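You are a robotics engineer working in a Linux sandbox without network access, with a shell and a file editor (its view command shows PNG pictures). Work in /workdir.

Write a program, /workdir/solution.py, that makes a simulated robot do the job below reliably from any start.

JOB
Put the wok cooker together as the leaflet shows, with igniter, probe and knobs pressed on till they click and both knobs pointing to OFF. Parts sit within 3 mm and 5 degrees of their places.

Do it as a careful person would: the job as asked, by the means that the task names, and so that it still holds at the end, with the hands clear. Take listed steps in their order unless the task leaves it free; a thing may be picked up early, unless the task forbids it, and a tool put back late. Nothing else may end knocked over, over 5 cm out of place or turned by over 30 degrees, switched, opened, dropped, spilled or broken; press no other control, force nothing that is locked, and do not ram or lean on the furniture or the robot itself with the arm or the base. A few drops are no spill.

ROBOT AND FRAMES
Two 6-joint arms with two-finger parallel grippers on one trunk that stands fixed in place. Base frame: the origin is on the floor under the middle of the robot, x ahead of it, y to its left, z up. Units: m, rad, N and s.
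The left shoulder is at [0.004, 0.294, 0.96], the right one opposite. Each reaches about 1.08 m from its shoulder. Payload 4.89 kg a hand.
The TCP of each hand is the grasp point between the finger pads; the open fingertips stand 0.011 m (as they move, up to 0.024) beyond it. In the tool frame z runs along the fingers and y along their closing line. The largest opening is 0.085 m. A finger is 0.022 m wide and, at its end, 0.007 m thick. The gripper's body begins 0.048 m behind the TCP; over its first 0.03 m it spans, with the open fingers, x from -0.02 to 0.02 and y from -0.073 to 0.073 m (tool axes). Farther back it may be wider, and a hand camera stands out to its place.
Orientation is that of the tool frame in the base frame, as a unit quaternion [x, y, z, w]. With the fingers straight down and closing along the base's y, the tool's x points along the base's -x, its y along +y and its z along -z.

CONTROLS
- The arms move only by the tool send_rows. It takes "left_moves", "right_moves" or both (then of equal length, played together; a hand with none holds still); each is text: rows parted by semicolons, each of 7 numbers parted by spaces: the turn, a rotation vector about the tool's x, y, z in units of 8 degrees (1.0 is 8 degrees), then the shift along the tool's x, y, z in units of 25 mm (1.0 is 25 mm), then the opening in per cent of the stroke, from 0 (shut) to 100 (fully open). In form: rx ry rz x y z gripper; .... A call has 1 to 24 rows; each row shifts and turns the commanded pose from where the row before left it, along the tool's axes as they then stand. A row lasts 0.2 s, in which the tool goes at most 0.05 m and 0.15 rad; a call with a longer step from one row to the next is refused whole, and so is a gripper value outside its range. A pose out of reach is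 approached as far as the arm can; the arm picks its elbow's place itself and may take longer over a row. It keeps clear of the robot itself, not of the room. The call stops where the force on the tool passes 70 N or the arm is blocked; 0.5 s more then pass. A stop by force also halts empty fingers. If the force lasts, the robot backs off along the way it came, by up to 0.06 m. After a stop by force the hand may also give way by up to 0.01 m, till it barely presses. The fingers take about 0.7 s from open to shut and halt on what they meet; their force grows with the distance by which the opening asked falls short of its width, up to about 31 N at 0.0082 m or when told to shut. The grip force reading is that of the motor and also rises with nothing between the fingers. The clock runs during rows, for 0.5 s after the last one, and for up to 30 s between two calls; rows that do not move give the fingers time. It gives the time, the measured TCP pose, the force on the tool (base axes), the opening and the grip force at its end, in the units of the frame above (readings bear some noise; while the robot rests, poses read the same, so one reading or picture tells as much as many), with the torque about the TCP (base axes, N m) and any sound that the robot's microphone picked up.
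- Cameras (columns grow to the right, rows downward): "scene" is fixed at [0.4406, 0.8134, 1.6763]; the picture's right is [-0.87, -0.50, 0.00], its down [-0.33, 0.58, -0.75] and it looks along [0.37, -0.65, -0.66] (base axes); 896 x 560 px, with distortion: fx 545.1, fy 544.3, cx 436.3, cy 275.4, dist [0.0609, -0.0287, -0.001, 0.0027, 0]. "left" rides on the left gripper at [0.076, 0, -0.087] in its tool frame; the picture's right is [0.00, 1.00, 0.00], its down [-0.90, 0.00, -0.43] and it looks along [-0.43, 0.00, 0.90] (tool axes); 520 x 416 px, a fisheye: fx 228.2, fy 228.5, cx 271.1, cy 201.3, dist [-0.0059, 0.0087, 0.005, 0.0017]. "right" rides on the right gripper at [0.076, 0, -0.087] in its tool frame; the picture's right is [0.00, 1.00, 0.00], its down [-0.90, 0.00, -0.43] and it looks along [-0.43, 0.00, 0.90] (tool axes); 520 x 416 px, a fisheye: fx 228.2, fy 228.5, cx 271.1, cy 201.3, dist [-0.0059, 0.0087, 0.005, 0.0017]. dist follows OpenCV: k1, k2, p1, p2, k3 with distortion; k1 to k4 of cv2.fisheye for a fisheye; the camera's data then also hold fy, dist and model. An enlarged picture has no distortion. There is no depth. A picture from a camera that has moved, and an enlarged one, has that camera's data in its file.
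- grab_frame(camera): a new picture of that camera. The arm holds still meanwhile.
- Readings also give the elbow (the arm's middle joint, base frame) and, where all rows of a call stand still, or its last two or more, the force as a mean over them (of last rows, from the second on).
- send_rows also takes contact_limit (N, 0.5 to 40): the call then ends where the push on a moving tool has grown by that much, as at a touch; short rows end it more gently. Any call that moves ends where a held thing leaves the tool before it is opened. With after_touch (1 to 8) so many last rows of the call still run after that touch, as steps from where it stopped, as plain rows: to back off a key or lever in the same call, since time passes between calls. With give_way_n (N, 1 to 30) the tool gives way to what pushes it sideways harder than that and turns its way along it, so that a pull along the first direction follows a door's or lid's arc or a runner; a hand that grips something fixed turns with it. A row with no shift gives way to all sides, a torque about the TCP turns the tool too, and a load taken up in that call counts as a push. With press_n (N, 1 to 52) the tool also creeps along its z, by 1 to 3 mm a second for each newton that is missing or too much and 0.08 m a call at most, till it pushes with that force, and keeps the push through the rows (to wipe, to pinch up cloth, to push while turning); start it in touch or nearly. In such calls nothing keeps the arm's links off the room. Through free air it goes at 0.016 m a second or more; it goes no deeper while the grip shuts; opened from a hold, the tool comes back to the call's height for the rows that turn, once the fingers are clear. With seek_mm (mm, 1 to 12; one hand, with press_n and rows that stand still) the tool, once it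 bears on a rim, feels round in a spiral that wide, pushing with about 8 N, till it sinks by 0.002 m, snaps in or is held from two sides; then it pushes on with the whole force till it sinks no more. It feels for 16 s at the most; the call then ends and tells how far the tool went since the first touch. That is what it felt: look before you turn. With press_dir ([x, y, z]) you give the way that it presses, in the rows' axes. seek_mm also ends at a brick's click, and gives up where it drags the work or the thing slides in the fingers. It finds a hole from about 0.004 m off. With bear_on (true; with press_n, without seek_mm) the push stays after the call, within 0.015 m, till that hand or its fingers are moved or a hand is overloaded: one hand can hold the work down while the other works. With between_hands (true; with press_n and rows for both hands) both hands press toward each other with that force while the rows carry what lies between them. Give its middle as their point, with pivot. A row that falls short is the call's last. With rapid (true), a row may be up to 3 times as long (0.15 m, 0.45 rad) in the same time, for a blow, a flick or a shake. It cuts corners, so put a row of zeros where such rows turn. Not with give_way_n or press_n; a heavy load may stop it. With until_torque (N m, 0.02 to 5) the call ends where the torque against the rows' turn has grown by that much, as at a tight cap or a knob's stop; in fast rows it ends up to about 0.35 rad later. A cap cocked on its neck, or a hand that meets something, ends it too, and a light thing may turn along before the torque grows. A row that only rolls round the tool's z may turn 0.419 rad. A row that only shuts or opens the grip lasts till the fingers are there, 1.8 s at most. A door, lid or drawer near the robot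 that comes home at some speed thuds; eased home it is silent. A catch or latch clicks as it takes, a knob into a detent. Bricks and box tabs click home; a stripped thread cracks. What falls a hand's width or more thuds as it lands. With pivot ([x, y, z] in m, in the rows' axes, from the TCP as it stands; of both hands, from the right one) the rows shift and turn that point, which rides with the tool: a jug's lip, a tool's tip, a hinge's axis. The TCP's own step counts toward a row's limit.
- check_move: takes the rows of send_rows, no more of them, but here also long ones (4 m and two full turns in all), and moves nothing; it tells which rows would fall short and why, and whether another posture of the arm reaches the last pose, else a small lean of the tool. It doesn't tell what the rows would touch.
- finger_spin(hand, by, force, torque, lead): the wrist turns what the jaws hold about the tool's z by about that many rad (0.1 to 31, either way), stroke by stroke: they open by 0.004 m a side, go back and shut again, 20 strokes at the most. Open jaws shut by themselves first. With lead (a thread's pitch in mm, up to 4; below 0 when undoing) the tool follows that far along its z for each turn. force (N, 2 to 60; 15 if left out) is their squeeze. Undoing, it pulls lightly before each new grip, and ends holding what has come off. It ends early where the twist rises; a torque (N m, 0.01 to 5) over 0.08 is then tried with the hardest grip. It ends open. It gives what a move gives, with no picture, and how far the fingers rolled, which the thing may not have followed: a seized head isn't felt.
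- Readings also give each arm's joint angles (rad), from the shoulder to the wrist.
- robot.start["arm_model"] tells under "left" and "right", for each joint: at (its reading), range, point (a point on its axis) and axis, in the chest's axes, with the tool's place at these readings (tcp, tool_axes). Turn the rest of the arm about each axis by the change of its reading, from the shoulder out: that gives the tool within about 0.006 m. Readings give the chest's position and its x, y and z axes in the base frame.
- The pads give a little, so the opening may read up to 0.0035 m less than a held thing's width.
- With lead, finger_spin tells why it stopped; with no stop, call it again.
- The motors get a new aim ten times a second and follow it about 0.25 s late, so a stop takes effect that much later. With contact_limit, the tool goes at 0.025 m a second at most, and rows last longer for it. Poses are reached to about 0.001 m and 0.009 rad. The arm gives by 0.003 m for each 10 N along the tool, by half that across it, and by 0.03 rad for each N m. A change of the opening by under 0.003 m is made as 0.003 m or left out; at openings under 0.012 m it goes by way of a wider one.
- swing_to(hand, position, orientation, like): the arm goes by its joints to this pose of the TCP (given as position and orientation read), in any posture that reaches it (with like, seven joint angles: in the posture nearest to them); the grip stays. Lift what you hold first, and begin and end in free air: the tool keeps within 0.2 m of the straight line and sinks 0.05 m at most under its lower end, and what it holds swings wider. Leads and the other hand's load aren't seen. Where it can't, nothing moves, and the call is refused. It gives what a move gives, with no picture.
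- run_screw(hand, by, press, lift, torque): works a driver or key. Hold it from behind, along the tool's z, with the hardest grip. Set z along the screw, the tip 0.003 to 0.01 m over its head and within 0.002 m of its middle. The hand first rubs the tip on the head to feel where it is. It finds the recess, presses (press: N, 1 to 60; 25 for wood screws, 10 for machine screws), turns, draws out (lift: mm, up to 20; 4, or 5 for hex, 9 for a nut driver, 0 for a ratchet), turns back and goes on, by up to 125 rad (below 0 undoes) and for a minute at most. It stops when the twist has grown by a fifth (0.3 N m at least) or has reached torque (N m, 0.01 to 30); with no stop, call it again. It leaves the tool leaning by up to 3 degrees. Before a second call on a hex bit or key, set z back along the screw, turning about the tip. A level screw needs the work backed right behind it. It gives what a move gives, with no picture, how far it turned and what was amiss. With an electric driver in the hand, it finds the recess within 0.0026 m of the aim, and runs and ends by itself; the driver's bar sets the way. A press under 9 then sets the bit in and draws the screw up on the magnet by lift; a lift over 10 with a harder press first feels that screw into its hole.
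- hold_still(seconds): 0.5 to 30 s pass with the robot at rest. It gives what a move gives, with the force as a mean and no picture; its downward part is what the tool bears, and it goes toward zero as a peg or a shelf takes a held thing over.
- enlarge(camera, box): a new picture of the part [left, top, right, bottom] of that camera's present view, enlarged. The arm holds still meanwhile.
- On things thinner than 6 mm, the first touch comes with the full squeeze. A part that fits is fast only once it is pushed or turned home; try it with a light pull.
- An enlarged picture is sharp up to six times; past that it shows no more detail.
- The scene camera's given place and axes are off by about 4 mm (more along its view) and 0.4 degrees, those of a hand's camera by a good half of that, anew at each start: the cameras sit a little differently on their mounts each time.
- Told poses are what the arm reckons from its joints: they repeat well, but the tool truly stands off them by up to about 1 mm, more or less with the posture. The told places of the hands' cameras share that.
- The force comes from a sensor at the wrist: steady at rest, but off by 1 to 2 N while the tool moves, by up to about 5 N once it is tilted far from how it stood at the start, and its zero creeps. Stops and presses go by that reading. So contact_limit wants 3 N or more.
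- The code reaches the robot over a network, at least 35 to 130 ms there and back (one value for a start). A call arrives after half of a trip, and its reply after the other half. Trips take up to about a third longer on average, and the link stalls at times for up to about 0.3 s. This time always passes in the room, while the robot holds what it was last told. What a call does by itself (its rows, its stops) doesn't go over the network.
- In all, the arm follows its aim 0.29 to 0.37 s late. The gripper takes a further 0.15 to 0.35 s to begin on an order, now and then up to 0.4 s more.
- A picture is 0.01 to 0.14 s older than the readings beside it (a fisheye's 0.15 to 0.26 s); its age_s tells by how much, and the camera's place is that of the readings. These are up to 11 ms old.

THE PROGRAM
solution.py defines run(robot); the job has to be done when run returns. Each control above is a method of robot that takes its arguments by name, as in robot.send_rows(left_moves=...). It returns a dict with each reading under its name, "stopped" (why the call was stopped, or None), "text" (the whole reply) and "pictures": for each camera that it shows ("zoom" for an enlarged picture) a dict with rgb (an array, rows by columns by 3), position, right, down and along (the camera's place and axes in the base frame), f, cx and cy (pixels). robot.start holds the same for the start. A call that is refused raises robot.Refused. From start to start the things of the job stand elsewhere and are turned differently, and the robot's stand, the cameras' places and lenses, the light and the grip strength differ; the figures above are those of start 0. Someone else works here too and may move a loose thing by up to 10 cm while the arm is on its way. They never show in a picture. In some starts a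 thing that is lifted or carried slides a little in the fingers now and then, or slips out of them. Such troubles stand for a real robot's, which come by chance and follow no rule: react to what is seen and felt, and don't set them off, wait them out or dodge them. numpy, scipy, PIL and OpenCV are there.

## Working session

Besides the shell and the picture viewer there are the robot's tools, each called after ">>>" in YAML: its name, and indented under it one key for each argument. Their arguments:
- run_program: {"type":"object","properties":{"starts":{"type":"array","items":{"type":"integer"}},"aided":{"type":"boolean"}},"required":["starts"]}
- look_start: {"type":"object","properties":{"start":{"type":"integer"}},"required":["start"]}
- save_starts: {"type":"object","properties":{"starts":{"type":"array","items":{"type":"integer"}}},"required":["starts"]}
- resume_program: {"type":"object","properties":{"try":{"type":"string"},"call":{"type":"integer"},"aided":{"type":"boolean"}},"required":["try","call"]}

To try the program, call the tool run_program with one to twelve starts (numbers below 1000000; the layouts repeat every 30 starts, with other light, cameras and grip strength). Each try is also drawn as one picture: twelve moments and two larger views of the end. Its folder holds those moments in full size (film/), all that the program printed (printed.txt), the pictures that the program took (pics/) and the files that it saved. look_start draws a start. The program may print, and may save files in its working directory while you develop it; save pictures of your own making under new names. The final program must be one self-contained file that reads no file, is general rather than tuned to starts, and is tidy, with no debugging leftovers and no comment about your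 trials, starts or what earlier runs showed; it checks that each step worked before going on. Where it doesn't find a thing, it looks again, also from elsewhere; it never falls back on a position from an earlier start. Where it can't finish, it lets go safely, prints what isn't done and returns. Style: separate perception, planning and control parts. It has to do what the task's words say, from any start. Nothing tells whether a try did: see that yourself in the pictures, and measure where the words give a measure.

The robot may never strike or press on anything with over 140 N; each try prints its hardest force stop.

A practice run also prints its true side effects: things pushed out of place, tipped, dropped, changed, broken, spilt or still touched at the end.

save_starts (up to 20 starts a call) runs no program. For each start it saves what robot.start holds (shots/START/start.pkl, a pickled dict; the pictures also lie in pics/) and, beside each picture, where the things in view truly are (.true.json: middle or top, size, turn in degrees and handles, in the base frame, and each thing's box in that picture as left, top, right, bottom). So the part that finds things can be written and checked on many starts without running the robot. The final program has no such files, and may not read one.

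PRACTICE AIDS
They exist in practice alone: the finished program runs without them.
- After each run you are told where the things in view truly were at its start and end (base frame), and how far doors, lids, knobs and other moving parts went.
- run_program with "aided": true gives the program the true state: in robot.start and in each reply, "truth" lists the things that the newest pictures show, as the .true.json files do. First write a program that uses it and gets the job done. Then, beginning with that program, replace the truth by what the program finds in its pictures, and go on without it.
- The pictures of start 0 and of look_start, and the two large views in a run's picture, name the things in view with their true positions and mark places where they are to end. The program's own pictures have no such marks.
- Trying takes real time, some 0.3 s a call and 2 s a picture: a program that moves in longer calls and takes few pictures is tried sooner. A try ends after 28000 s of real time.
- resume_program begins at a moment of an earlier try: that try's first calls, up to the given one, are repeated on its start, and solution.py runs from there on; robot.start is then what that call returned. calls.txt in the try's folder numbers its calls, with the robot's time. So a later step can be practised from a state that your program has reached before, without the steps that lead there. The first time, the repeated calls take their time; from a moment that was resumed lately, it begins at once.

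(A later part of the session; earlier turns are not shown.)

```bash
cd /workdir; cat src/40_planning.py
```

```text
# ======================================================================================
# Planning: reach, clearance, paths, viewpoints and grips
# ======================================================================================

BACK_OFF, LIFT = 48 * MM, 32 * MM  # the straight strokes along the fingers and upwards at a grip
WIDE_GAP, NARROW_GAP = 7 * MM, 3 * MM  # between each open pad and the part
CAMERA_PLACE, CAMERA_TILT = np.array([76, 0, -87]) * MM, 25.4 * DEG


class Kinematics:
    """One arm with its elbow up. A posture is (heading, shoulder, elbow, hand pitch, hand swing, hand roll)."""

    UPPER_ARM, FOREARM, WRIST_SIDE, WRIST_LINK, HAND = 0.425, 0.392, 0.134, 0.1, 0.242
    LOW = np.array([-2.0, -1.0, 0.25, -1.5, -1.15, -2.9])
    HIGH = np.array([2.0, 1.6, 2.6, 1.15, 1.15, 2.9])

    def __init__(self, side, chest):
        self.sign = 1 if side == "left" else -1
        self.base = np.add(chest, [0.06, 0.42 * self.sign, 0])

    @staticmethod
    def axes(heading):
        c, s = np.cos(heading), np.sin(heading)
        return np.stack([c, s, 0 * c], -1), np.stack([-s, c, 0 * c], -1)

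    def postures(self, tools):
        x, z = tools[..., :3, 0], tools[..., :3, 2]
        wrist = tools[..., :3, 3] - self.HAND * z - self.base
        aside = np.arcsin(np.minimum(self.WRIST_SIDE / np.hypot(wrist[..., 0], wrist[..., 1]), 1))
        heading = np.arctan2(wrist[..., 1], wrist[..., 0]) + self.sign * aside
        ahead, left = self.axes(heading)
        swing = np.arcsin(np.clip(np.sum(z * left, -1), -1, 1))
        pitch = np.arctan2(-np.sum(z * ahead, -1), -z[..., 2])
        link = np.cos(pitch)[..., None] * ahead - np.sin(pitch)[..., None] * UP
        end = wrist - self.WRIST_LINK * link
        out, up = np.sum(end * ahead, -1), end[..., 2]
        bend = (out ** 2 + up ** 2 - self.UPPER_ARM ** 2 - self.FOREARM ** 2) / (2 * self.UPPER_ARM * self.FOREARM)
        elbow = np.arccos(np.clip(bend, -1, 1))
        shoulder = np.arctan2(out, up) - np.arctan2(self.FOREARM * np.sin(elbow),
                                                    self.UPPER_ARM + self.FOREARM * np.cos(elbow))
        roll = np.arctan2(np.sum(np.cross(x, link) * z, -1), -np.sum(link * x, -1))
        return np.stack([heading, shoulder, elbow, pitch, swing, roll], -1)

    def links(self, postures):
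        """The tool poses of postures, and points along the forearm and the wrist."""
        ahead, left = self.axes(postures[:, 0])
        _, shoulder, elbow, pitch, swing, roll = postures.T[..., None]
        joint = self.base + self.UPPER_ARM * (np.sin(shoulder) * ahead + np.cos(shoulder) * UP)
        end = joint + self.FOREARM * (np.sin(shoulder + elbow) * ahead + np.cos(shoulder + elbow) * UP)
        link = np.cos(pitch) * ahead - np.sin(pitch) * UP
        corner = end - self.sign * self.WRIST_SIDE * left
        wrist = corner + self.WRIST_LINK * link
        z = np.sin(swing) * left - np.cos(swing) * (np.sin(pitch) * ahead + np.cos(pitch) * UP)
        x = -np.cos(roll) * link - np.sin(roll) * np.cross(z, link)
        points = [0.5 * joint + 0.5 * end, 0.25 * joint + 0.75 * end, end, (end + corner) / 2, corner, wrist]
        return poses_from(np.stack([x, np.cross(z, x), z], -1), wrist + self.HAND * z), np.stack(points, 1)

    def allows(self, postures):
        return np.all((postures > self.LOW) & (postures < self.HIGH), axis=-1)

    def strain(self, tools):
        """The cost of holding the tool at each pose; infinite out of reach or where the camera meets the arm."""
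        postures = self.postures(tools)
        _, _, elbow, _, swing, roll = postures.T
        cost = 2 * np.maximum(0.7 - elbow, 0) ** 2 + 0.3 * swing ** 2 + 0.04 * roll ** 2
        cost[~self.allows(postures)] = np.inf
        near = np.flatnonzero(np.isfinite(cost))
        camera = apply(tools[near], CAMERA_PLACE[None] - 0.01 * UP)
        cost[near[np.linalg.norm(self.links(postures[near])[1][:, :3] - camera, axis=2).min(1) < 0.115]] = np.inf
        return cost


def backed_off(tools, distance=BACK_OFF):
    return shifted(tools, -distance * tools[..., :3, 2])


def rolling_poses():
    """Tool poses with the shut fingertips' lowest edge at the origin and along x."""
    return np.array([pose(turn(EX * pitch * DEG)) @ shifted(grip.tool, np.sign(pitch) * 6.5 * MM * EY)
                     for grip in grip_at(np.zeros(3), -UP, EY, 0, 0) for pitch in (0, 15, -15, 30, -30)])


@lru_cache(None)
def pushing_poses(opening):
    """Tool poses, closing across y, with the lower fingertip about at the origin."""
    poses = []
    for lean, pitch in itertools.product(np.array([0, 20, -20, 34, -34, 41, -41, 48, -48, 56, -56]) * DEG, (0, 20 * DEG, -20 * DEG)):
        R = turn(EX * pitch) @ turn(EY * lean)
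        middle = R @ EX * -np.sign(lean) * (opening / 2 + 3.25 * MM * (opening > 0))
        poses += [shifted(grip.tool, np.array([x, 0, z]) * MM) for grip in grip_at(middle, R @ -UP, R @ EX, opening, 0)
                  for x in (0, 2, -2) for z in (0, 2, 4) if lean or not opening]
    return np.array(poses)


@dataclass
class Rating:
    """For each arm and grip: the cost at one place, the part's pose that achieves it, and the pads' gap."""
    cost: np.ndarray
    pose: np.ndarray
    gap: np.ndarray


@dataclass
class Move:
    """One carry of a part, to its seat or to a place where it can be gripped anew."""
    cost: float
    part: Part
    side: str
    grip: Grip
    source: np.ndarray
    gap: float
    target: np.ndarray
    seat: object


@dataclass
class Nudge:
    """A fingertip pushes a lying plug lengthwise, or bears down on it and rolls it."""
    cost: float
    part: Part
    side: str
    tool: np.ndarray    # where the stroke begins
    opening: float
    rolls: bool
    stroke: np.ndarray  # of the hand
    shift: np.ndarray   # of the plug


class Planner:
    REGRIP = 2.0  # the cost of putting a part down on the way
    NUDGE = 0.4   # the cost of shifting a plug before it is gripped
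    TIGHT = 1.5   # the cost of a grip from which on that is worth a thought
    ARM_RADIUS = 0.06
    LITTER = 0.06  # how high things may stand on the counter unknown to the scene

    def __init__(self, scene, kinematics):
        self.scene, self.kinematics = scene, kinematics
        self.setbacks = []  # (kind, side, tool pose) of grips that did not work

    def gaps(self, tools, spheres, things, far):
        """The room round each sphere at each tool pose, up to far; behind the work stand things not modelled."""
        points = apply(tools, spheres[:, :3]).reshape(-1, 3)
        radii = np.tile(spheres[:, 3], len(tools))
        reach = radii + np.tile(np.broadcast_to(far, len(spheres)), len(tools))
        rear = self.scene.middle[0] + 0.15 + np.minimum(0.7 * (points[:, 2] - self.scene.counter), 0.2)
        distance = np.minimum(self.scene.distance(points, things, reach), 0.8 * (rear - points[:, 0]))
        return (distance - radii).reshape(len(tools), len(spheres))

    def arm_gaps(self, side, tools, things):
        arm = self.kinematics[side]
        points = arm.links(arm.postures(tools))[1]
        distance = self.scene.distance(points.reshape(-1, 3), things, self.ARM_RADIUS + 0.05)
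        return distance.reshape(points.shape[:2]).min(1) - self.ARM_RADIUS

    def crowding(self, tools, opening, things):
        """The cost of the hand's nearness to things; infinite where it would touch one."""
        spheres = hand_spheres(round(opening, 4))
        share = (self.gaps(tools, spheres, things, spheres[:, 4]) / spheres[:, 4]).min(1)
        return np.where(share > 0.05, 3.5 * np.maximum(1 - share, 0) ** 2, np.inf)

    def path(self, side, start, goal, opening, load=None):
        """Closely spaced tool poses from start to goal, arched as far as it takes to clear everything.

        load is (part, its pose in the tool frame).
        """
        arm, spheres = self.kinematics[side], hand_spheres(round(opening, 4))[::2, :4]
        things = self.scene.things(*(load or ())[:1])
        if load:
            skin = apply(load[1], load[0].kind.shape.skin(12 * MM))
            spheres = np.vstack([spheres, np.column_stack([skin, np.zeros(len(skin))])])
        first, last = arm.postures(start), arm.postures(goal)
        best = None
        for rise in (0, 0.03, 0.06, 0.1, 0.15, 0.22, 0.3):
            raised = [posture - rise * np.eye(6)[1] for posture in (first, last)]
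            postures = np.vstack([np.linspace(first, raised[0], 8), np.linspace(*raised, 60), np.linspace(raised[1], last, 8)])
            tools = arm.links(postures)[0]
            lowest = (apply(tools, spheres[:, :3])[..., 2] - spheres[:, 3]).min(1)
            room = np.minimum.reduce([self.gaps(tools, spheres, things, 0.03).min(1), self.arm_gaps(side, tools, things),
                                      np.maximum(lowest - self.scene.counter - self.LITTER, 0.008)])
            way = np.gradient(np.cumsum(np.append(0, pose_steps(tools))))
            cost = rise + 60 * np.sum(way * np.maximum(1 - room / 0.03, 0) ** 3)
            if best is None or cost < best[0]:
                best = cost, tools
            if room.min() > 0.03:
                break
        return best[1]

    def viewpoint(self, side, now, point, azimuth, elevation, distance, above_axis=16 * DEG):
        """A tool pose whose camera sees the point, clear of the fingers, from about the given direction."""
        wish = turn(UP * azimuth * DEG) @ turn(EY * elevation * DEG) @ EX
        sights = unit(wish + lattice(np.arange(-0.15, 1.3, 0.15), np.arange(-0.45, 0.5, 0.15), [0]).reshape(-1, 3))
        sight_in_tool = turn(EY * (above_axis - CAMERA_TILT)) @ UP
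        level = np.array([turn_onto(DOWN @ sight_in_tool, sight) @ DOWN for sight in sights])
        rolls = np.arange(-165, 166, 15) * DEG
        rotations = np.concatenate([turn(sights * roll) @ level for roll in rolls])
        sights = np.tile(sights, (len(rolls), 1))
        tools = poses_from(rotations, point - distance * sights - rotations @ CAMERA_PLACE)
        arm = self.kinematics[side]
        cost = (arm.strain(tools) + 3 * angle_between(sights, wish)
                + 0.25 * np.abs(arm.postures(tools) - arm.postures(now)).max(1))
        order = np.argsort(cost)[:200]
        tools = tools[order[np.isfinite(cost[order])]]
        things = self.scene.things()
        free = (self.gaps(tools, hand_spheres(STROKE)[::2], things, 0.03).min(1, initial=1) > 0.025)
        free &= self.arm_gaps(side, tools, things) > 0.025
        return tools[np.argmax(free)] if free.any() else None

    def sighting(self, side, goal, width, load, aside):
        """A tool pose above goal, and some way aside of it if there is room, so that the load leaves its place in view."""
        (part, held), things = load, self.scene.things(load[0])
        tools = np.array([shifted(goal, height * UP + shift * unit(goal[:3, 1] * [1, 1, 0]))
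                          for height in (LIFT, LIFT + 0.02) for shift in (aside, -aside, 0)])
        skin = apply(held, part.kind.shape.skin(6 * MM))
        spheres = np.vstack([hand_spheres(round(width, 4))[:, :4], np.column_stack([skin, np.zeros(len(skin))])])
        cost = self.kinematics[side].strain(tools) - 100 * np.minimum(self.gaps(tools, spheres, things, 0.012).min(1), 0.012)
        return tools[np.argmin(cost + [0, 0, 0.6, 0.2, 0.2, 0.8])]

    @staticmethod
    def holds(kind, T):
        """Every way to grip a part from above: the grip's number, the part's equivalent pose, the tool's pose."""
        spins = np.eye(4)[None]
        if kind.round:
            topmost = np.arctan2(T[2, 1], T[2, 0]) if abs(T[2, 2]) < 0.99 else 0
            spins = poses_from(turn(np.outer(topmost + np.arange(0, 360, 10) * DEG, UP)), np.zeros((36, 3)))
        index, poses = np.tile(np.arange(len(kind.grips)), len(spins)), np.repeat(T @ spins, len(kind.grips), 0)
        tools = poses @ np.array([grip.tool for grip in kind.grips])[index]
        downward = tools[:, 2, 2] < -0.2
        return index[downward], poses[downward], tools[downward]

    def effort(self, side, tools):
        """The cost of gripping at each pose, with the strokes before and after, as far as reach goes."""
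        arm = self.kinematics[side]
        cost = arm.strain(tools) + 0.4 * np.arccos(np.clip(-tools[:, 2, 2], -1, 1)) ** 2
        for stroke in (backed_off(tools), shifted(tools, LIFT * UP)):
            near = np.flatnonzero(np.isfinite(cost))
            cost[near[~arm.allows(arm.postures(stroke[near]))]] = np.inf
        return cost

    def distrust(self, kind, side, tools):
        """The cost of poses that are like those at which the hand has failed before."""
        return sum(1.5 * ((np.linalg.norm(tools[:, :3, 3] - tool[:3, 3], axis=1) < 0.03)
                          & (np.sum(tools[:, :3, :3] * tool[:3, :3], axis=(1, 2)) > 2.7))
                   for k, s, tool in self.setbacks if k is kind and s == side)

    def rate(self, kind, T, things, gaps):
        """Rate all grips on a part at pose T among the things."""
        index, poses, tools = self.holds(kind, T)
        widths = np.array([grip.width for grip in kind.grips])[index]
        effort = np.array([self.effort(side, tools) for side in self.kinematics])
        for row, side in zip(effort, self.kinematics):
            near = np.flatnonzero(np.isfinite(row))
            row[near[self.arm_gaps(side, tools[near], things) < 0.015]] = np.inf
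            row += self.distrust(kind, side, tools)
        crowding = np.full((len(gaps), len(tools)), np.inf)
        for width in np.unique(widths):
            live = np.flatnonzero((widths == width) & np.isfinite(effort).any(0))
            shut = self.stroke_crowding(tools[live], [lift * UP for lift in (0, 0.014, LIFT)], width, things)
            live, shut = live[np.isfinite(shut)], shut[np.isfinite(shut)]
            backs = [-back * tools[live, :3, 2] for back in (0, 0.012, 0.03, BACK_OFF)]
            for row, gap in zip(crowding, gaps):
                opened = self.stroke_crowding(tools[live], backs, width + 2 * gap, things + [(kind.shape, T)])
                row[live] = np.maximum(shut, opened) + 0.3 * (gap < max(gaps))
        cost = effort + crowding.min(0)
        per_grip = np.where(index == np.arange(len(kind.grips))[:, None], cost[:, None], np.inf)
        best = per_grip.argmin(2)
        return Rating(per_grip.min(2), poses[best], np.array(gaps)[crowding.argmin(0)][best])

    def rate_seat(self, part, seat):
        place = shifted(self.scene.cooker @ seat.place, seat.drop * MM * UP)
        rating = self.rate(part.kind, place, self.scene.things(part), [NARROW_GAP])
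        rating.pose = shifted(rating.pose, -seat.drop * MM * UP)
        if seat.clicks:  # a hand that leans far presses badly
            rating.cost += [3 * ramp(angle_between(grip.tool[:3, 2], -UP), 46 * DEG, 66 * DEG) for grip in part.kind.grips]
        return rating

    def stroke_crowding(self, tools, offsets, opening, things):
        worst = np.zeros(len(tools))
        for offset in offsets:
            live = np.flatnonzero(np.isfinite(worst))
            worst[live] = np.maximum(worst[live], self.crowding(shifted(tools, offset)[live], opening, things))
        return worst

    def waystations(self, part):
        """Free resting poses for a part on the boards and the cooker's top, with the least cost of each grip there."""
        kind, things = part.kind, self.scene.things(part)
        headings = turn(np.outer(np.arange(12), UP) * 30 * DEG)
        attitudes = [np.eye(3)] if kind.round else list(headings)
        for R in (turn(np.array(side) * DEG) for side in kind.sides):
            if kind.round or R[2] @ part.pose[2, :3] > 0.5:
                attitudes += list(headings @ R)
        spots = np.vstack([apply(T, lattice(*(spaced(a + 0.02, b - 0.02, 0.03) for a, b in shape.solids[0].box.T[:2]),
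                                            [0]).reshape(-1, 3)) for shape, T in self.scene.fixtures()])
        stations, bounds = [], []
        for R in attitudes:
            skin = kind.shape.skin(6 * MM) @ R.T
            foot = (skin.min(0) + skin.max(0)) / 2 * [1, 1, 0] + skin[:, 2].min() * UP
            outline = cv2.convexHull(np.float32(skin[:, :2] - foot[:2]))[:, 0]
            outline = np.vstack([outline * (1 + 0.012 / np.linalg.norm(outline, axis=1, keepdims=True)), outline / 2, [(0, 0)]])
            points = (spots[:, None] + np.insert(outline, 2, 0, axis=1)).reshape(-1, 3)
            borne = self.scene.distance(points - 3 * MM * UP, self.scene.fixtures()).reshape(len(spots), -1).max(1) < -2 * MM
            free = self.scene.distance(points + 8 * MM * UP, things).reshape(len(spots), -1).min(1) > 7 * MM
            places = poses_from(R, spots[borne & free] - foot)
            index, _, tools = self.holds(kind, pose(R, -foot))
            above = np.array([(apply(tool, hand_spheres(round(kind.grips[i].width + 2 * NARROW_GAP, 4))[:, :3])[:, 2]
                               - hand_spheres(STROKE)[:, 3]).min() > 0 for i, tool in zip(index, tools)])
            index, tools = index[above], tools[above]
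            for place in places:
                bound = np.full((len(self.kinematics), len(kind.grips)), np.inf)
                for row, side in zip(bound, self.kinematics):
                    np.minimum.at(row, index, self.effort(side, shifted(tools, place[:3, 3] + foot)))
                stations.append(place)
                bounds.append(bound)
        return stations, np.array(bounds)

    def best_move(self, parts, seats):
        """The cheapest next carry that leads one of the parts to one of the seats; None if there is none."""
        moves, places, picks = [], {}, {}
        for part in parts:
            kind = part.kind
            for seat in seats:
                if seat.kind is kind and seat not in places:
                    places[seat] = self.rate_seat(part, seat)
            picks[part] = self.rate(kind, part.pose, self.scene.things(part), [WIDE_GAP, NARROW_GAP])
            moves += [self.move(part, picks[part], place, 0, seat) for seat, place in places.items()
                      if seat.kind is kind]
        for part in sorted(parts, key=lambda part: picks[part].cost.min()):
            finish = np.min([place.cost for seat, place in places.items() if seat.kind is part.kind], axis=0)
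            limit = min([move.cost for move in moves], default=np.inf)
            if picks[part].cost.min() + finish.min() + self.REGRIP + 0.5 < limit:
                moves += self.detours(part, picks[part], finish, limit)
        return min((move for move in moves if np.isfinite(move.cost)), key=lambda move: move.cost, default=None)

    def move(self, part, pick, place, rest, seat):
        cost = pick.cost + place.cost + rest + [grip.cost for grip in part.kind.grips]
        best = np.unravel_index(np.argmin(cost), cost.shape)
        return Move(cost[best], part, list(self.kinematics)[best[0]], part.kind.grips[best[1]], pick.pose[best],
                    pick.gap[best], place.pose[best], seat)

    def detours(self, part, pick, finish, limit):
        """The first carry of the best route by one or two waystations, which are rated in full only as needed."""
        stations, costs = self.waystations(part)
        grips, ratings = np.array([grip.cost for grip in part.kind.grips]), {}
        for _ in range(40 if stations else 0):
            by_one = (costs + grips + finish).min((1, 2)) + self.REGRIP
            onward = costs + by_one[:, None, None]
            by_two = (costs + grips + onward.min(0)).reshape(len(stations), -1)
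            rest = np.minimum(by_one, by_two.min(1) + self.REGRIP)
            total = (pick.cost + grips + costs).min((1, 2)) + rest
            route = [np.argmin(total)]
            if not total[route[0]] < limit:
                break
            if rest[route[0]] < by_one[route[0]]:
                route.append(onward.reshape(len(stations), -1)[:, by_two[route[0]].argmin()].argmin())
            unrated = [k for k in route if k not in ratings]
            if not unrated:
                return [self.move(part, pick, ratings[route[0]], rest[route[0]], None)]
            for k in unrated:
                ratings[k] = self.rate(part.kind, stations[k], self.scene.things(part), [WIDE_GAP])
                costs[k] = ratings[k].cost
            if len(ratings) % 12 < len(unrated):
                costs[[k not in ratings for k in range(len(stations))]] += 0.25
        return []

    def can_shift(self, part, T, shift):
        """Whether a plug at pose T has a free way over level ground that is known to be there."""
        skin = apply(T, PLUG.skin(3 * MM))
        floor, things = skin[:, 2].min(), self.scene.things(part)
        flank = skin[skin[:, 2] > floor + 4 * MM]
        rooms = [self.scene.distance(flank + share * shift, things).min() for share in np.linspace(0, 1, 12)]
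        end = apply(T, PLUG.middle) + shift
        ground = self.scene.distance(np.array([[*end[:2], floor - 4 * MM]]), things)[0]
        return min(rooms) > min(rooms[0], 0) - 0.7 * MM and ground < -2 * MM and end[0] > min(self.scene.front - 10 * MM, end[0] - shift[0])

    def nudge(self, part, T, shift):
        """The best way to shift a plug that lies at pose T; its cost is infinite if there is none."""
        axis = unit(T[:3, 2] * [1, 1, 0])
        rolls = abs(shift @ axis) < 1 * MM
        axis = axis if rolls else unit(shift)
        if rolls:
            point, stroke = apply(T, 10 * MM * UP) + 7 * MM * UP - shift / 2, 2 * shift
        else:
            point, stroke = apply(T, PLUG.middle) - 29 * MM * axis, shift + 5 * MM * axis
        frame = pose(np.column_stack([np.cross(axis, UP), axis, UP]), point)
        things = self.scene.things(part) + [(COOKER, shifted(self.scene.cooker, 4 * MM * UP))]
        nudges = []
        for opening in (0,) if rolls else (0, STROKE):
            tools = frame @ (rolling_poses() if rolls else pushing_poses(opening))
            offsets = [share * stroke - back * tools[:, :3, 2] for share in (0, 0.3, 0.6, 1) for back in (0, 0.02, BACK_OFF)]
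            cost = self.stroke_crowding(tools, offsets, opening, things) / 3
            for side in self.kinematics:
                total = cost + np.maximum(self.effort(side, tools), self.effort(side, shifted(tools, stroke))) / 3
                total += self.distrust(part.kind, side, tools) / 3
                total[self.arm_gaps(side, tools, things) < 0.015] = np.inf
                nudges.append(Nudge(total.min(), part, side, tools[total.argmin()], opening, rolls, stroke, shift))
        return min(nudges, key=lambda nudge: nudge.cost)

    def pick_cost(self, part, T):
        return self.rate(part.kind, T, self.scene.things(part), [WIDE_GAP, NARROW_GAP]).cost.min()

    def best_nudge(self, parts):
        """If all the parts are plugs that are hard to get at: the first of the nudges that ease that most."""
        plugs = [part for part in parts if part.kind.shape is PLUG and abs(part.pose[2, 2]) < 0.3]
        best, limit = None, min(self.pick_cost(part, part.pose) for part in parts) if plugs else 0
        for part in plugs if limit > self.TIGHT else []:
            axis = part.pose[:3, 2]
            along, aside = unit(axis * [1, 1, 0]), unit(np.cross(axis, UP))
            pushes = [push * MM * (along + skew * aside) for push in sorted(range(-90, 91, 15), key=abs)
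                      for skew in (0, 0.07, -0.07)][2:]
            for push, roll in itertools.product(pushes, (0, 8, -8, 14, -14)):
                shifts = [shift for shift in (push, roll * MM * aside) if shift.any()]
                places = [part.pose, shifted(part.pose, push)][:len(shifts)]
                if not shifts or not all(self.can_shift(part, *leg) for leg in zip(places, shifts)):
                    continue
                cost = sum(self.NUDGE + 6 * np.linalg.norm(shift) for shift in shifts)
                if cost < limit:
                    cost += self.pick_cost(part, shifted(part.pose, sum(shifts)))
                if cost < limit:
                    nudges = [self.nudge(part, *leg) for leg in zip(places, shifts)]
                    cost += sum(nudge.cost for nudge in nudges)
                    if cost < limit:
                        best, limit = nudges[0], cost
        return best
```

```bash
cd /workdir; cat src/60_job.py
```

```text
# ======================================================================================
# The job: looking for things, handling them, and going through the leaflet
# ======================================================================================

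class Lookout:
    """Keeps the scene up to date by looking at it."""

    SURVEY_SIGHTS = ((0, 90), (-70, 58), (0, 52), (70, 58))  # azimuth and elevation in degrees
    CLOSE_SIGHTS = ((-55, 62), (0, 88), (55, 62))
    CHECK_SIGHTS = ((-50, 56), (50, 56))
    BOARD_LOADS = ([DRIP_BOWL, LARGE_CROWN, SMALL_CROWN, PROBE, IGNITER],
                   [FLAME_RING, FLAME_CAP] + 4 * [FINGER] + 2 * [GAS_KNOB])

    def __init__(self, rig, scene):
        self.rig, self.scene = rig, scene
        self.traces = []  # places where parts went missing
        self.decoys = []  # (kind, place) of look-alikes met in the present search
        self.unfound = 0  # how many parts the last hunt left missing
        self.hunts_in_vain = 0

    def side_middle(self, sign):
        return self.scene.middle + [-0.08, 0.33 * sign, -0.045]

    def settle_cooker(self, first_view):
        scene = self.scene
        views = [first_view] + self.rig.views_of(scene.middle, 0.19, 0.3, [(-10, 65)])
        fit = fit_pose(COOKER, scene.cooker, views, np.array([6, 3, 2, 1]) * MM, (0.02, (0.002, 0.002, 0.1)), density=200)
        dev_fit("cooker", COOKER, fit, views)  #DEV
        scene.cooker = fit.pose

    def follow_cooker(self):
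        """See whether the cooker still stands where it did."""
        scene = self.scene
        views = self.rig.views_of(scene.middle, 0.25, 0.33, [(0, 72)])
        fit = refit_cooker(scene, views)
        dev_fit("follow", COOKER, fit, views, scene.cooker)  #DEV
        if fit.support > 0.7 * COOKER_SUPPORT and pose_steps(np.array([fit.pose, scene.cooker]), 0.15)[0] > 2 * MM:
            scene.move_cooker(fit.pose)

    def survey(self, sign):
        """Look over the counter on one side of the cooker for the board there and the parts that belong to it."""
        scene = self.scene
        corners = scene.middle + np.array([(-0.28, 0.1 * sign, 0), (0.2, 0.62 * sign, 0)])
        low, high = corners.min(0), corners.max(0)
        views = self.rig.views_of(self.side_middle(sign), 0.24, 0.4, [(sign * a, e) for a, e in self.SURVEY_SIGHTS])
        board = find_board(scene, views, low, high) if len(views) > 1 else None
        if board:
            scene.boards[board[0]] = board[1].pose
            missing = scene.missing()
            wanted = [kind for kind in dict.fromkeys(self.BOARD_LOADS[BOARDS.index(board[0])])
                      for _ in range(missing.count(kind))]
            search = Search(scene, views, low, high, (scene.counter, scene.counter + BOARD_HEIGHT), decoys=self.decoys)
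            dev_found("left" if sign > 0 else "right", search.find(wanted, SUSPECT_MERIT), views, scene)  #DEV
            self.confirm(search, wanted, scene.loose())

    def confirm(self, search, wanted, found):
        """Take a close look at doubtful finds, and search the same views again in place of those that prove false."""
        for _ in range(3):
            doubtful = [part for part in found if part.merit < SURE_MERIT and not part.inspected]
            for part in doubtful:
                if part in self.scene.parts and not self.inspect(part, doubted=True):
                    self.decoys.append((part.kind, part.middle))
            wanted = [kind for kind in self.scene.missing() if kind in wanted]
            if not doubtful or not wanted:
                break
            found = search.find(wanted, SUSPECT_MERIT)

    def inspect(self, part, doubted=False):
        """Find a part anew from close by; gives whether one of its kind is there. If not, it is dropped from the scene."""
        scene, middle, radius = self.scene, part.middle, part.kind.shape.radius + 0.035
        views = self.rig.views_of(middle, radius, 0.2, self.CLOSE_SIGHTS)
        if len(views) < 2:
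            part.inspected = True
            return True
        scene.parts.remove(part)
        low, high = middle - radius, middle + radius
        found = Search(scene, views, low, high, scene.levels(low, high), [part]).find([part.kind], CLOSE_MERIT)
        if not found:  # its colour may blend with the ground, yet its outline still show
            fit = fit_seated(scene, part, part.pose, views)
            found = [Part(part.kind, fit.pose)] if fit.contour > 0.55 else []
            scene.parts += found
        for new in found:
            new.inspected = True
            if new.kind.shape is PLUG and new.pose[2, 2] < 0.8:
                new.pose = tip_settled(scene, new, views)
        dev_found("inspect", found, views, scene)  #DEV
        if not found and not doubted:
            self.traces.append(middle)
        return bool(found)

    def lose(self, part, place):
        self.scene.parts.remove(part)
        self.traces.append(place)

    def comb(self, centre, radius, sights):
        """Search a region for all missing parts; known ones that are not where they were are missing too."""
        scene = self.scene
        views = self.rig.views_of(centre, radius, 0.16 + radius, sights)
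        if len(views) < 2:
            return
        for part in scene.loose():
            if np.abs(part.middle - centre)[:2].max() < 0.8 * radius and refit_resting(scene, part, views).contour < 0.2:
                scene.parts.remove(part)
        low, high, wanted = centre - 1.1 * radius, centre + 1.1 * radius, scene.missing()
        search = Search(scene, views, low, high, scene.levels(low, high), decoys=self.decoys)
        found = search.find(wanted, SUSPECT_MERIT)
        dev_found("comb", found, views, scene)  #DEV
        self.confirm(search, wanted, found)

    def hunt(self):
        """Look for missing parts: on boards not yet seen, where they went missing, then all over counter and cooker."""
        scene, self.decoys = self.scene, []
        for sign in (-1, 1):
            if not any(sign * (T[1, 3] - scene.middle[1]) > 0 for T in scene.boards.values()):
                self.survey(sign)
        regions = [(place * [1, 1, 0] + min(place[2], scene.cooker[2, 3]) * UP, 0.14) for place in self.traces[::-1][:2]]
        wide = [(self.side_middle(sign), 0.26) for sign in (1, -1)] + [(scene.middle + [-0.06, 0, 0], 0.23)]
        near = [(self.side_middle(sign) + [x, y, 0], 0.14) for sign in (1, -1) for x in (-0.1, 0.1) for y in (-0.12, 0.12)]
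        lead = regions[0][0] if regions else self.side_middle(1 if set(scene.missing()) & set(self.BOARD_LOADS[0]) else -1)
        for group in (wide, near):
            regions += sorted(group, key=lambda region: np.linalg.norm(region[0] - lead))
        swing = (0, 25, -25)[self.hunts_in_vain % 3]
        for centre, radius in regions:
            if scene.missing():
                self.comb(centre, radius, [(swing - 45, 60), (0, 88), (swing + 45, 60)] + [(swing, 48)] * (radius > 0.2))
        self.traces, self.unfound = [], len(scene.missing())
        self.hunts_in_vain += bool(scene.missing())

    def check(self, parts):
        """Gives those of some seated parts that do not sit right, at a first look and at a closer one."""
        return [part for part in self.astray(parts, self.CHECK_SIGHTS) if self.astray([part], self.CLOSE_SIGHTS)]

    def astray(self, parts, sights):
        """Those of some seated parts that views from several sides show off their places."""
        scene = self.scene
        centre = np.mean([part.middle for part in parts], axis=0)
        radius = max(np.linalg.norm(part.middle - centre) + part.kind.shape.radius for part in parts) + 0.025
        views = self.rig.views_of(centre, radius, 0.15 + 0.7 * radius, sights)
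        if not views:
            return []
        dev_fit("cooker check", COOKER, Fit(scene.cooker), views, scene.cooker)  #DEV
        views, wrong = [registered(scene, view, centre, parts) for view in views], []
        for part in parts:
            target = nearest_equivalent(part.kind, scene.cooker @ part.seat.place, part.pose)
            fit = fit_seated(scene, part, target, views)
            dev_fit("check " + part.kind.name, part.kind.shape, fit, views, target)  #DEV
            distance, angle = mismatch(part.kind, fit.pose, target)
            marked = not part.kind.spots or spot_match(part.kind.spots, fit.pose[None], views, 1.5 * MM)[0] > 0.3
            if fit.contour < 0.25 or distance > (4 if part.seat.clicks else 2.6) * MM or angle > 4.3 * DEG or not marked:
                wrong.append(part)
        return wrong


class Handler:
    """Carries one part at a time."""

    def __init__(self, rig, scene, lookout):
        self.rig, self.scene, self.lookout, self.planner = rig, scene, lookout, rig.planner

    def carry(self, move):
        """Make a planned move; after any trouble the hand is empty and the scene is brought up to date."""
        arm = self.rig.arms[move.side]
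        try:
            self.pick_up(arm, move)
            self.put_down(arm, move, move.target, move.seat)
        except Trouble:
            self.planner.setbacks.append((move.part.kind, arm.side, move.source @ move.grip.tool))
            if self.rig.load:
                self.give_back(arm, move)
            raise

    def close_in(self, arm, part, tool, opening):
        """Bring the hand before a part and sight it; gives the tool pose, put right for where the part is seen."""
        roomy = np.isfinite(self.planner.crowding(backed_off(tool)[None], STROKE, self.scene.things())[0])
        arm.opening = STROKE if roomy else opening
        self.rig.travel(arm, backed_off(tool))
        view = arm.look(part.middle, part.kind.shape.radius + 0.015)
        fit = refit_resting(self.scene, part, [view])
        dev_fit("pick " + part.kind.name, part.kind.shape, fit, [view], part.pose)  #DEV
        distance, angle = mismatch(part.kind, fit.pose, part.pose)
        if fit.contour < 0.3 or distance > 5 * MM or angle > 12 * DEG:
            self.lookout.inspect(part)
            raise Trouble(f"the {part.kind.name} is not as it was seen")
        expected, part.pose = part.pose, nearest_equivalent(part.kind, fit.pose, part.pose)
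        return part.pose @ inverse(expected) @ tool

    def nudge(self, nudge):
        arm, part, before = self.rig.arms[nudge.side], nudge.part, nudge.part.middle
        tool = self.close_in(arm, part, nudge.tool, nudge.opening)
        arm.set_opening(nudge.opening)
        arm.glide(backed_off(tool, 0.02))
        if arm.feel(backed_off(tool, -4 * MM * nudge.rolls), 12 * MM, 5) == nudge.rolls:
            dev_note(f"touch off {((arm.tool - tool)[:3, 3] * 1000).round(1)}")  #DEV
            start = shifted(arm.aim, -2.2 * MM * nudge.rolls * UP)
            arm.send(arm.line(start, 1 * MM) + arm.line(shifted(start, nudge.stroke), 2.5 * MM, start), True,
                     contact_limit=22 if nudge.rolls else 12)
            part.pose = shifted(part.pose, nudge.shift)
        arm.send(arm.line(shifted(backed_off(arm.aim, 8 * MM), -2 * MM * unit(nudge.stroke) * (not nudge.rolls)), 1.5 * MM))
        arm.glide(backed_off(arm.aim))
        dev_note(f"expected {part.middle.round(3)}")  #DEV
        self.lookout.inspect(part)
        if any(other.kind is part.kind and np.linalg.norm(other.middle - before) < 4 * MM for other in self.scene.parts):
            self.planner.setbacks.append((part.kind, arm.side, tool))
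            raise Trouble(f"the {part.kind.name} did not shift")

    def pick_up(self, arm, move):
        part, grip = move.part, move.grip
        part.pose = move.source
        tool = self.close_in(arm, part, part.pose @ grip.tool, grip.width + 2 * move.gap)
        arm.opening = grip.width + 2 * move.gap
        arm.glide(backed_off(tool, 0.035))
        if arm.feel(tool, 6 * MM) and np.linalg.norm(arm.tool[:3, 3] - tool[:3, 3]) > 3 * MM:
            self.withdraw(arm, part, f"the fingers met something at the {part.kind.name}")
        arm.set_opening(0)
        dev_note(f"grip {grip.width * 1000:.1f} reads {arm.width * 1000:.1f}")  #DEV
        if not self.holds(arm, grip):
            arm.set_opening(max(arm.width, grip.width) + 2 * move.gap)
            self.withdraw(arm, part, f"the grip on the {part.kind.name} failed")
        self.rig.load = part, centred_between_pads(inverse(arm.tool) @ part.pose, grip)
        arm.glide(shifted(arm.aim, LIFT * UP))

    @staticmethod
    def holds(arm, grip):
        return arm.width > 1 * MM and abs(arm.width - grip.width) < 4 * MM

    def withdraw(self, arm, part, why):
        arm.glide(backed_off(arm.aim))
        self.lookout.inspect(part)
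        raise Trouble(why)

    def line_up(self, arm, move, target, seat):
        """Sight the held part and its place, and bring it above that; gives the part's pose at the place."""
        part, held = self.rig.load
        kind = part.kind
        aside = 0.028 if seat and kind.shape.radius < 0.055 else 0
        self.rig.travel(arm, self.planner.sighting(arm.side, target @ inverse(held), arm.width, self.rig.load, aside))
        if not self.holds(arm, move.grip):
            raise Trouble(f"the {kind.name} has left the hand")
        middles = apply(np.array([arm.tool @ held, target]), kind.shape.middle[None])[:, 0]
        view = arm.look(middles.mean(0), max(kind.shape.radius + 0.03, 0.065))
        fit = fit_held(kind, held, view)
        dev_fit("held " + kind.name, kind.shape, fit, [view], arm.tool @ held)  #DEV
        part.pose = nearest_equivalent(kind, fit.pose, arm.tool @ held)
        held = inverse(arm.tool) @ part.pose
        self.rig.load = part, held
        if seat:
            assembly = fit_assembly(self.scene, [view], target[:3, 3])
            dev_fit("assembly", COOKER, assembly, [view], self.scene.cooker)  #DEV
            target = nearest_equivalent(kind, assembly.pose @ seat.place, target)
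        above = shifted(target @ inverse(held), ((seat.entry if seat else 0) + 12) * MM * UP)
        level = shifted(above, (arm.aim[2, 3] - above[2, 3]) * UP)
        arm.follow(np.array([arm.aim] + arm.line(level, 0.005) + arm.line(above, 0.005, level)))
        return target

    def insert(self, arm, target, seat):
        """Lower the held part into its seat, and press it if it has to click; gives whether it found the way in."""
        goal, entry = target @ inverse(self.rig.load[1]), seat.entry * MM

        def left():
            dev_note(f"off {((arm.tool - goal)[:3, 3] * 1000).round(1)}")  #DEV
            return arm.tool[2, 3] - goal[2, 3] - seat.drop * MM

        arm.clicked, unloaded = False, arm.force
        enough = entry / 2 + 1 * MM if seat.clicks else 2.5 * MM
        arm.feel(shifted(goal, -5 * MM * UP), entry + 8 * MM, 9)
        if left() > enough and seat.clicks:
            arm.press(8, goal[2, 3] + enough, unloaded)
        if left() > enough:
            arm.seek()
        if left() > max(entry / 2 + seat.clicks * 1.5 * MM, 2.5 * MM):
            return False
        if seat.clicks:
            arm.press(34, min(goal[2, 3] - 2.5 * MM, arm.tool[2, 3] - 3.5 * MM), unloaded)
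            if not arm.clicked:
                self.planner.setbacks.append((seat.kind, arm.side, goal))
                self.let_go(arm, shifted(target, 2 * MM * UP), None)
                raise Trouble(f"the {seat.kind.name} did not click")
        return True

    def put_down(self, arm, move, target, seat):
        part = move.part
        for _ in range(2):
            target = self.line_up(arm, move, target, seat)
            if not seat:
                arm.feel(shifted(target @ inverse(self.rig.load[1]), -6 * MM * UP), 12 * MM)
            if not seat or self.insert(arm, target, seat):
                break
            if not self.holds(arm, move.grip):
                raise Trouble(f"the {part.kind.name} has left the hand")
            arm.glide(shifted(arm.aim, (seat.entry + 12) * MM * UP))
        else:
            self.planner.setbacks.append((part.kind, arm.side, target @ move.grip.tool))
            raise Trouble(f"the {part.kind.name} did not go into its place")
        self.let_go(arm, target, seat)
        if seat and seat.clicks and not arm.clicked:
            part.seat = None

    def let_go(self, arm, T, seat):
        """Open the hand on the held part, which then stands at pose T, and draw back."""
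        part = self.rig.load[0]
        arm.set_opening(arm.width + 2 * NARROW_GAP + 1 * MM)
        part.pose, part.seat, part.inspected, self.rig.load = T, seat, False, None
        arm.glide(backed_off(arm.aim))

    def give_back(self, arm, move):
        """Put the held part back where it came from, or else down where it is; if it has fallen, note where."""
        try:
            if self.holds(arm, move.grip):
                self.put_down(arm, move, move.source, None)
        except Trouble:
            if self.rig.load and self.holds(arm, move.grip):
                arm.feel(shifted(arm.aim, (self.scene.counter - arm.aim[2, 3]) * UP), 0)
                self.let_go(arm, arm.tool @ self.rig.load[1], None)
        if self.rig.load:
            self.rig.load = None
            self.lookout.lose(move.part, arm.tool[:3, 3])
            arm.glide(shifted(arm.aim, LIFT * UP))


class Job:
    OVERVIEWS = ((0.62, 0.2, -10), (0.62, -0.1, -10), (0.55, 0.35, 10))  # x, y and heading (degrees) of the left hand
    MOST_HUNTS = 4

    def __init__(self, robot):
        self.arms = {side: Arm(robot, side) for side in ("left", "right")}
        self.kinematics = {side: Kinematics(side, robot.start["chest position"]) for side in self.arms}
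        self.scene = self.rig = self.lookout = self.handler = None

    def get_bearings(self):
        """Look for the cooker from one place after another, and set up the scene round it."""
        arm = self.arms["left"]
        for x, y, heading in self.OVERVIEWS:
            arm.glide(pose(turn(UP * heading * DEG) @ turn(-EY * 15 * DEG) @ DOWN, [x, y, 1.27]))
            arm.calibrate()
            view = arm.look(apply(arm.tool, np.array([-0.03, 0, 0.3])), 0.3)
            fit = find_cooker(view, (0.94, 0.96, 0.98))
            if fit and fit.support > COOKER_SUPPORT:
                break
        else:
            raise Trouble("the cooker was not found")
        self.scene = Scene(fit.pose)
        self.rig = Rig(self.arms, Planner(self.scene, self.kinematics))
        self.lookout = Lookout(self.rig, self.scene)
        self.handler = Handler(self.rig, self.scene, self.lookout)
        self.rig.park(self.arms["right"])
        self.rig.active = arm
        self.lookout.settle_cooker(view)

    def open_seats(self, step):
        return [seat for seat in step if not any(part.seat is seat for part in self.scene.parts)]

    def at_hand(self, seats):
        return [part for part in self.scene.loose() if any(part.kind is seat.kind for seat in seats)]

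    def advance(self, seats):
        """Make one carry towards filling the seats. A plug at a brink comes first; of seats alike, the farthest."""
        for part in self.at_hand(seats):
            unsure = not part.inspected and (part.kind.shape is PLUG or part.pose[2, 2] < 0.99)
            if unsure and not self.lookout.inspect(part):
                return
        seats = sorted(seats, key=lambda seat: -(self.scene.cooker @ seat.place)[0, 3])
        planner, parts = self.rig.planner, self.at_hand(seats)
        for choice in filter(None, ([part for part in parts if self.scene.at_brink(part)], parts)):
            nudge = planner.best_nudge(choice)
            if nudge:
                dev_note(f"== nudge {nudge.part.kind.name} {nudge.side} {nudge.part.middle.round(3)} {(nudge.shift * 1000).round()} cost {nudge.cost:.1f}")  #DEV
                return self.handler.nudge(nudge)
            move = seats[0].kind is FINGER and planner.best_move(choice, seats[:1]) or planner.best_move(choice, seats)
            if move:
                dev_move(move)  #DEV
                return self.handler.carry(move)
        for part in parts:
            self.lookout.inspect(part)
        raise Trouble("no way was found to bring a part to its place")

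    def approve(self, step):
        """Check the seated parts of a step; any that does not sit right counts as loose again."""
        wrong = self.lookout.check([part for part in self.scene.parts if part.seat in step])
        for part in wrong:
            print(f"The {part.kind.name} does not sit right.")
            part.seat = None
            self.lookout.inspect(part)
        return not wrong

    def complete(self, step):
        """Work at a step of the leaflet till it is seen to be done; gives whether it was."""
        lookout, cooker_in_doubt = self.lookout, step is not LEAFLET[0] and self.open_seats(step)
        for _ in range(5 * len(step) + 8):
            seats = self.open_seats(step)
            try:
                if cooker_in_doubt:
                    lookout.follow_cooker()
                    cooker_in_doubt = False
                if len(self.scene.missing()) > lookout.unfound or seats and not self.at_hand(seats):
                    if lookout.hunts_in_vain == self.MOST_HUNTS:
                        print(f"Not found: {', '.join(kind.name for kind in self.scene.missing())}.")
                        return False
                    lookout.hunt()
                elif seats:
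                    self.advance(seats)
                elif self.approve(step):
                    return True
            except Trouble as trouble:
                print(f"Trouble: {trouble}.")
                cooker_in_doubt = True
        return False

    def run(self):
        done = False
        try:
            self.get_bearings()
            done = all(self.complete(step) for step in LEAFLET + LEAFLET[-3:-1])  # the hand may have upset the last two
            if self.rig.active:
                self.rig.park(self.rig.active)
        except Trouble as trouble:
            print(f"Trouble: {trouble}.")
        undone = [seat.kind.name for step in LEAFLET for seat in (self.open_seats(step) if self.scene else step)]
        print("The cooker is assembled." if done else f"Not done: {', '.join(undone) or 'the last check'}.")


def run(robot):
    dev_run(robot, Job)  #DEV
    return  #DEV
    Job(robot).run()
```

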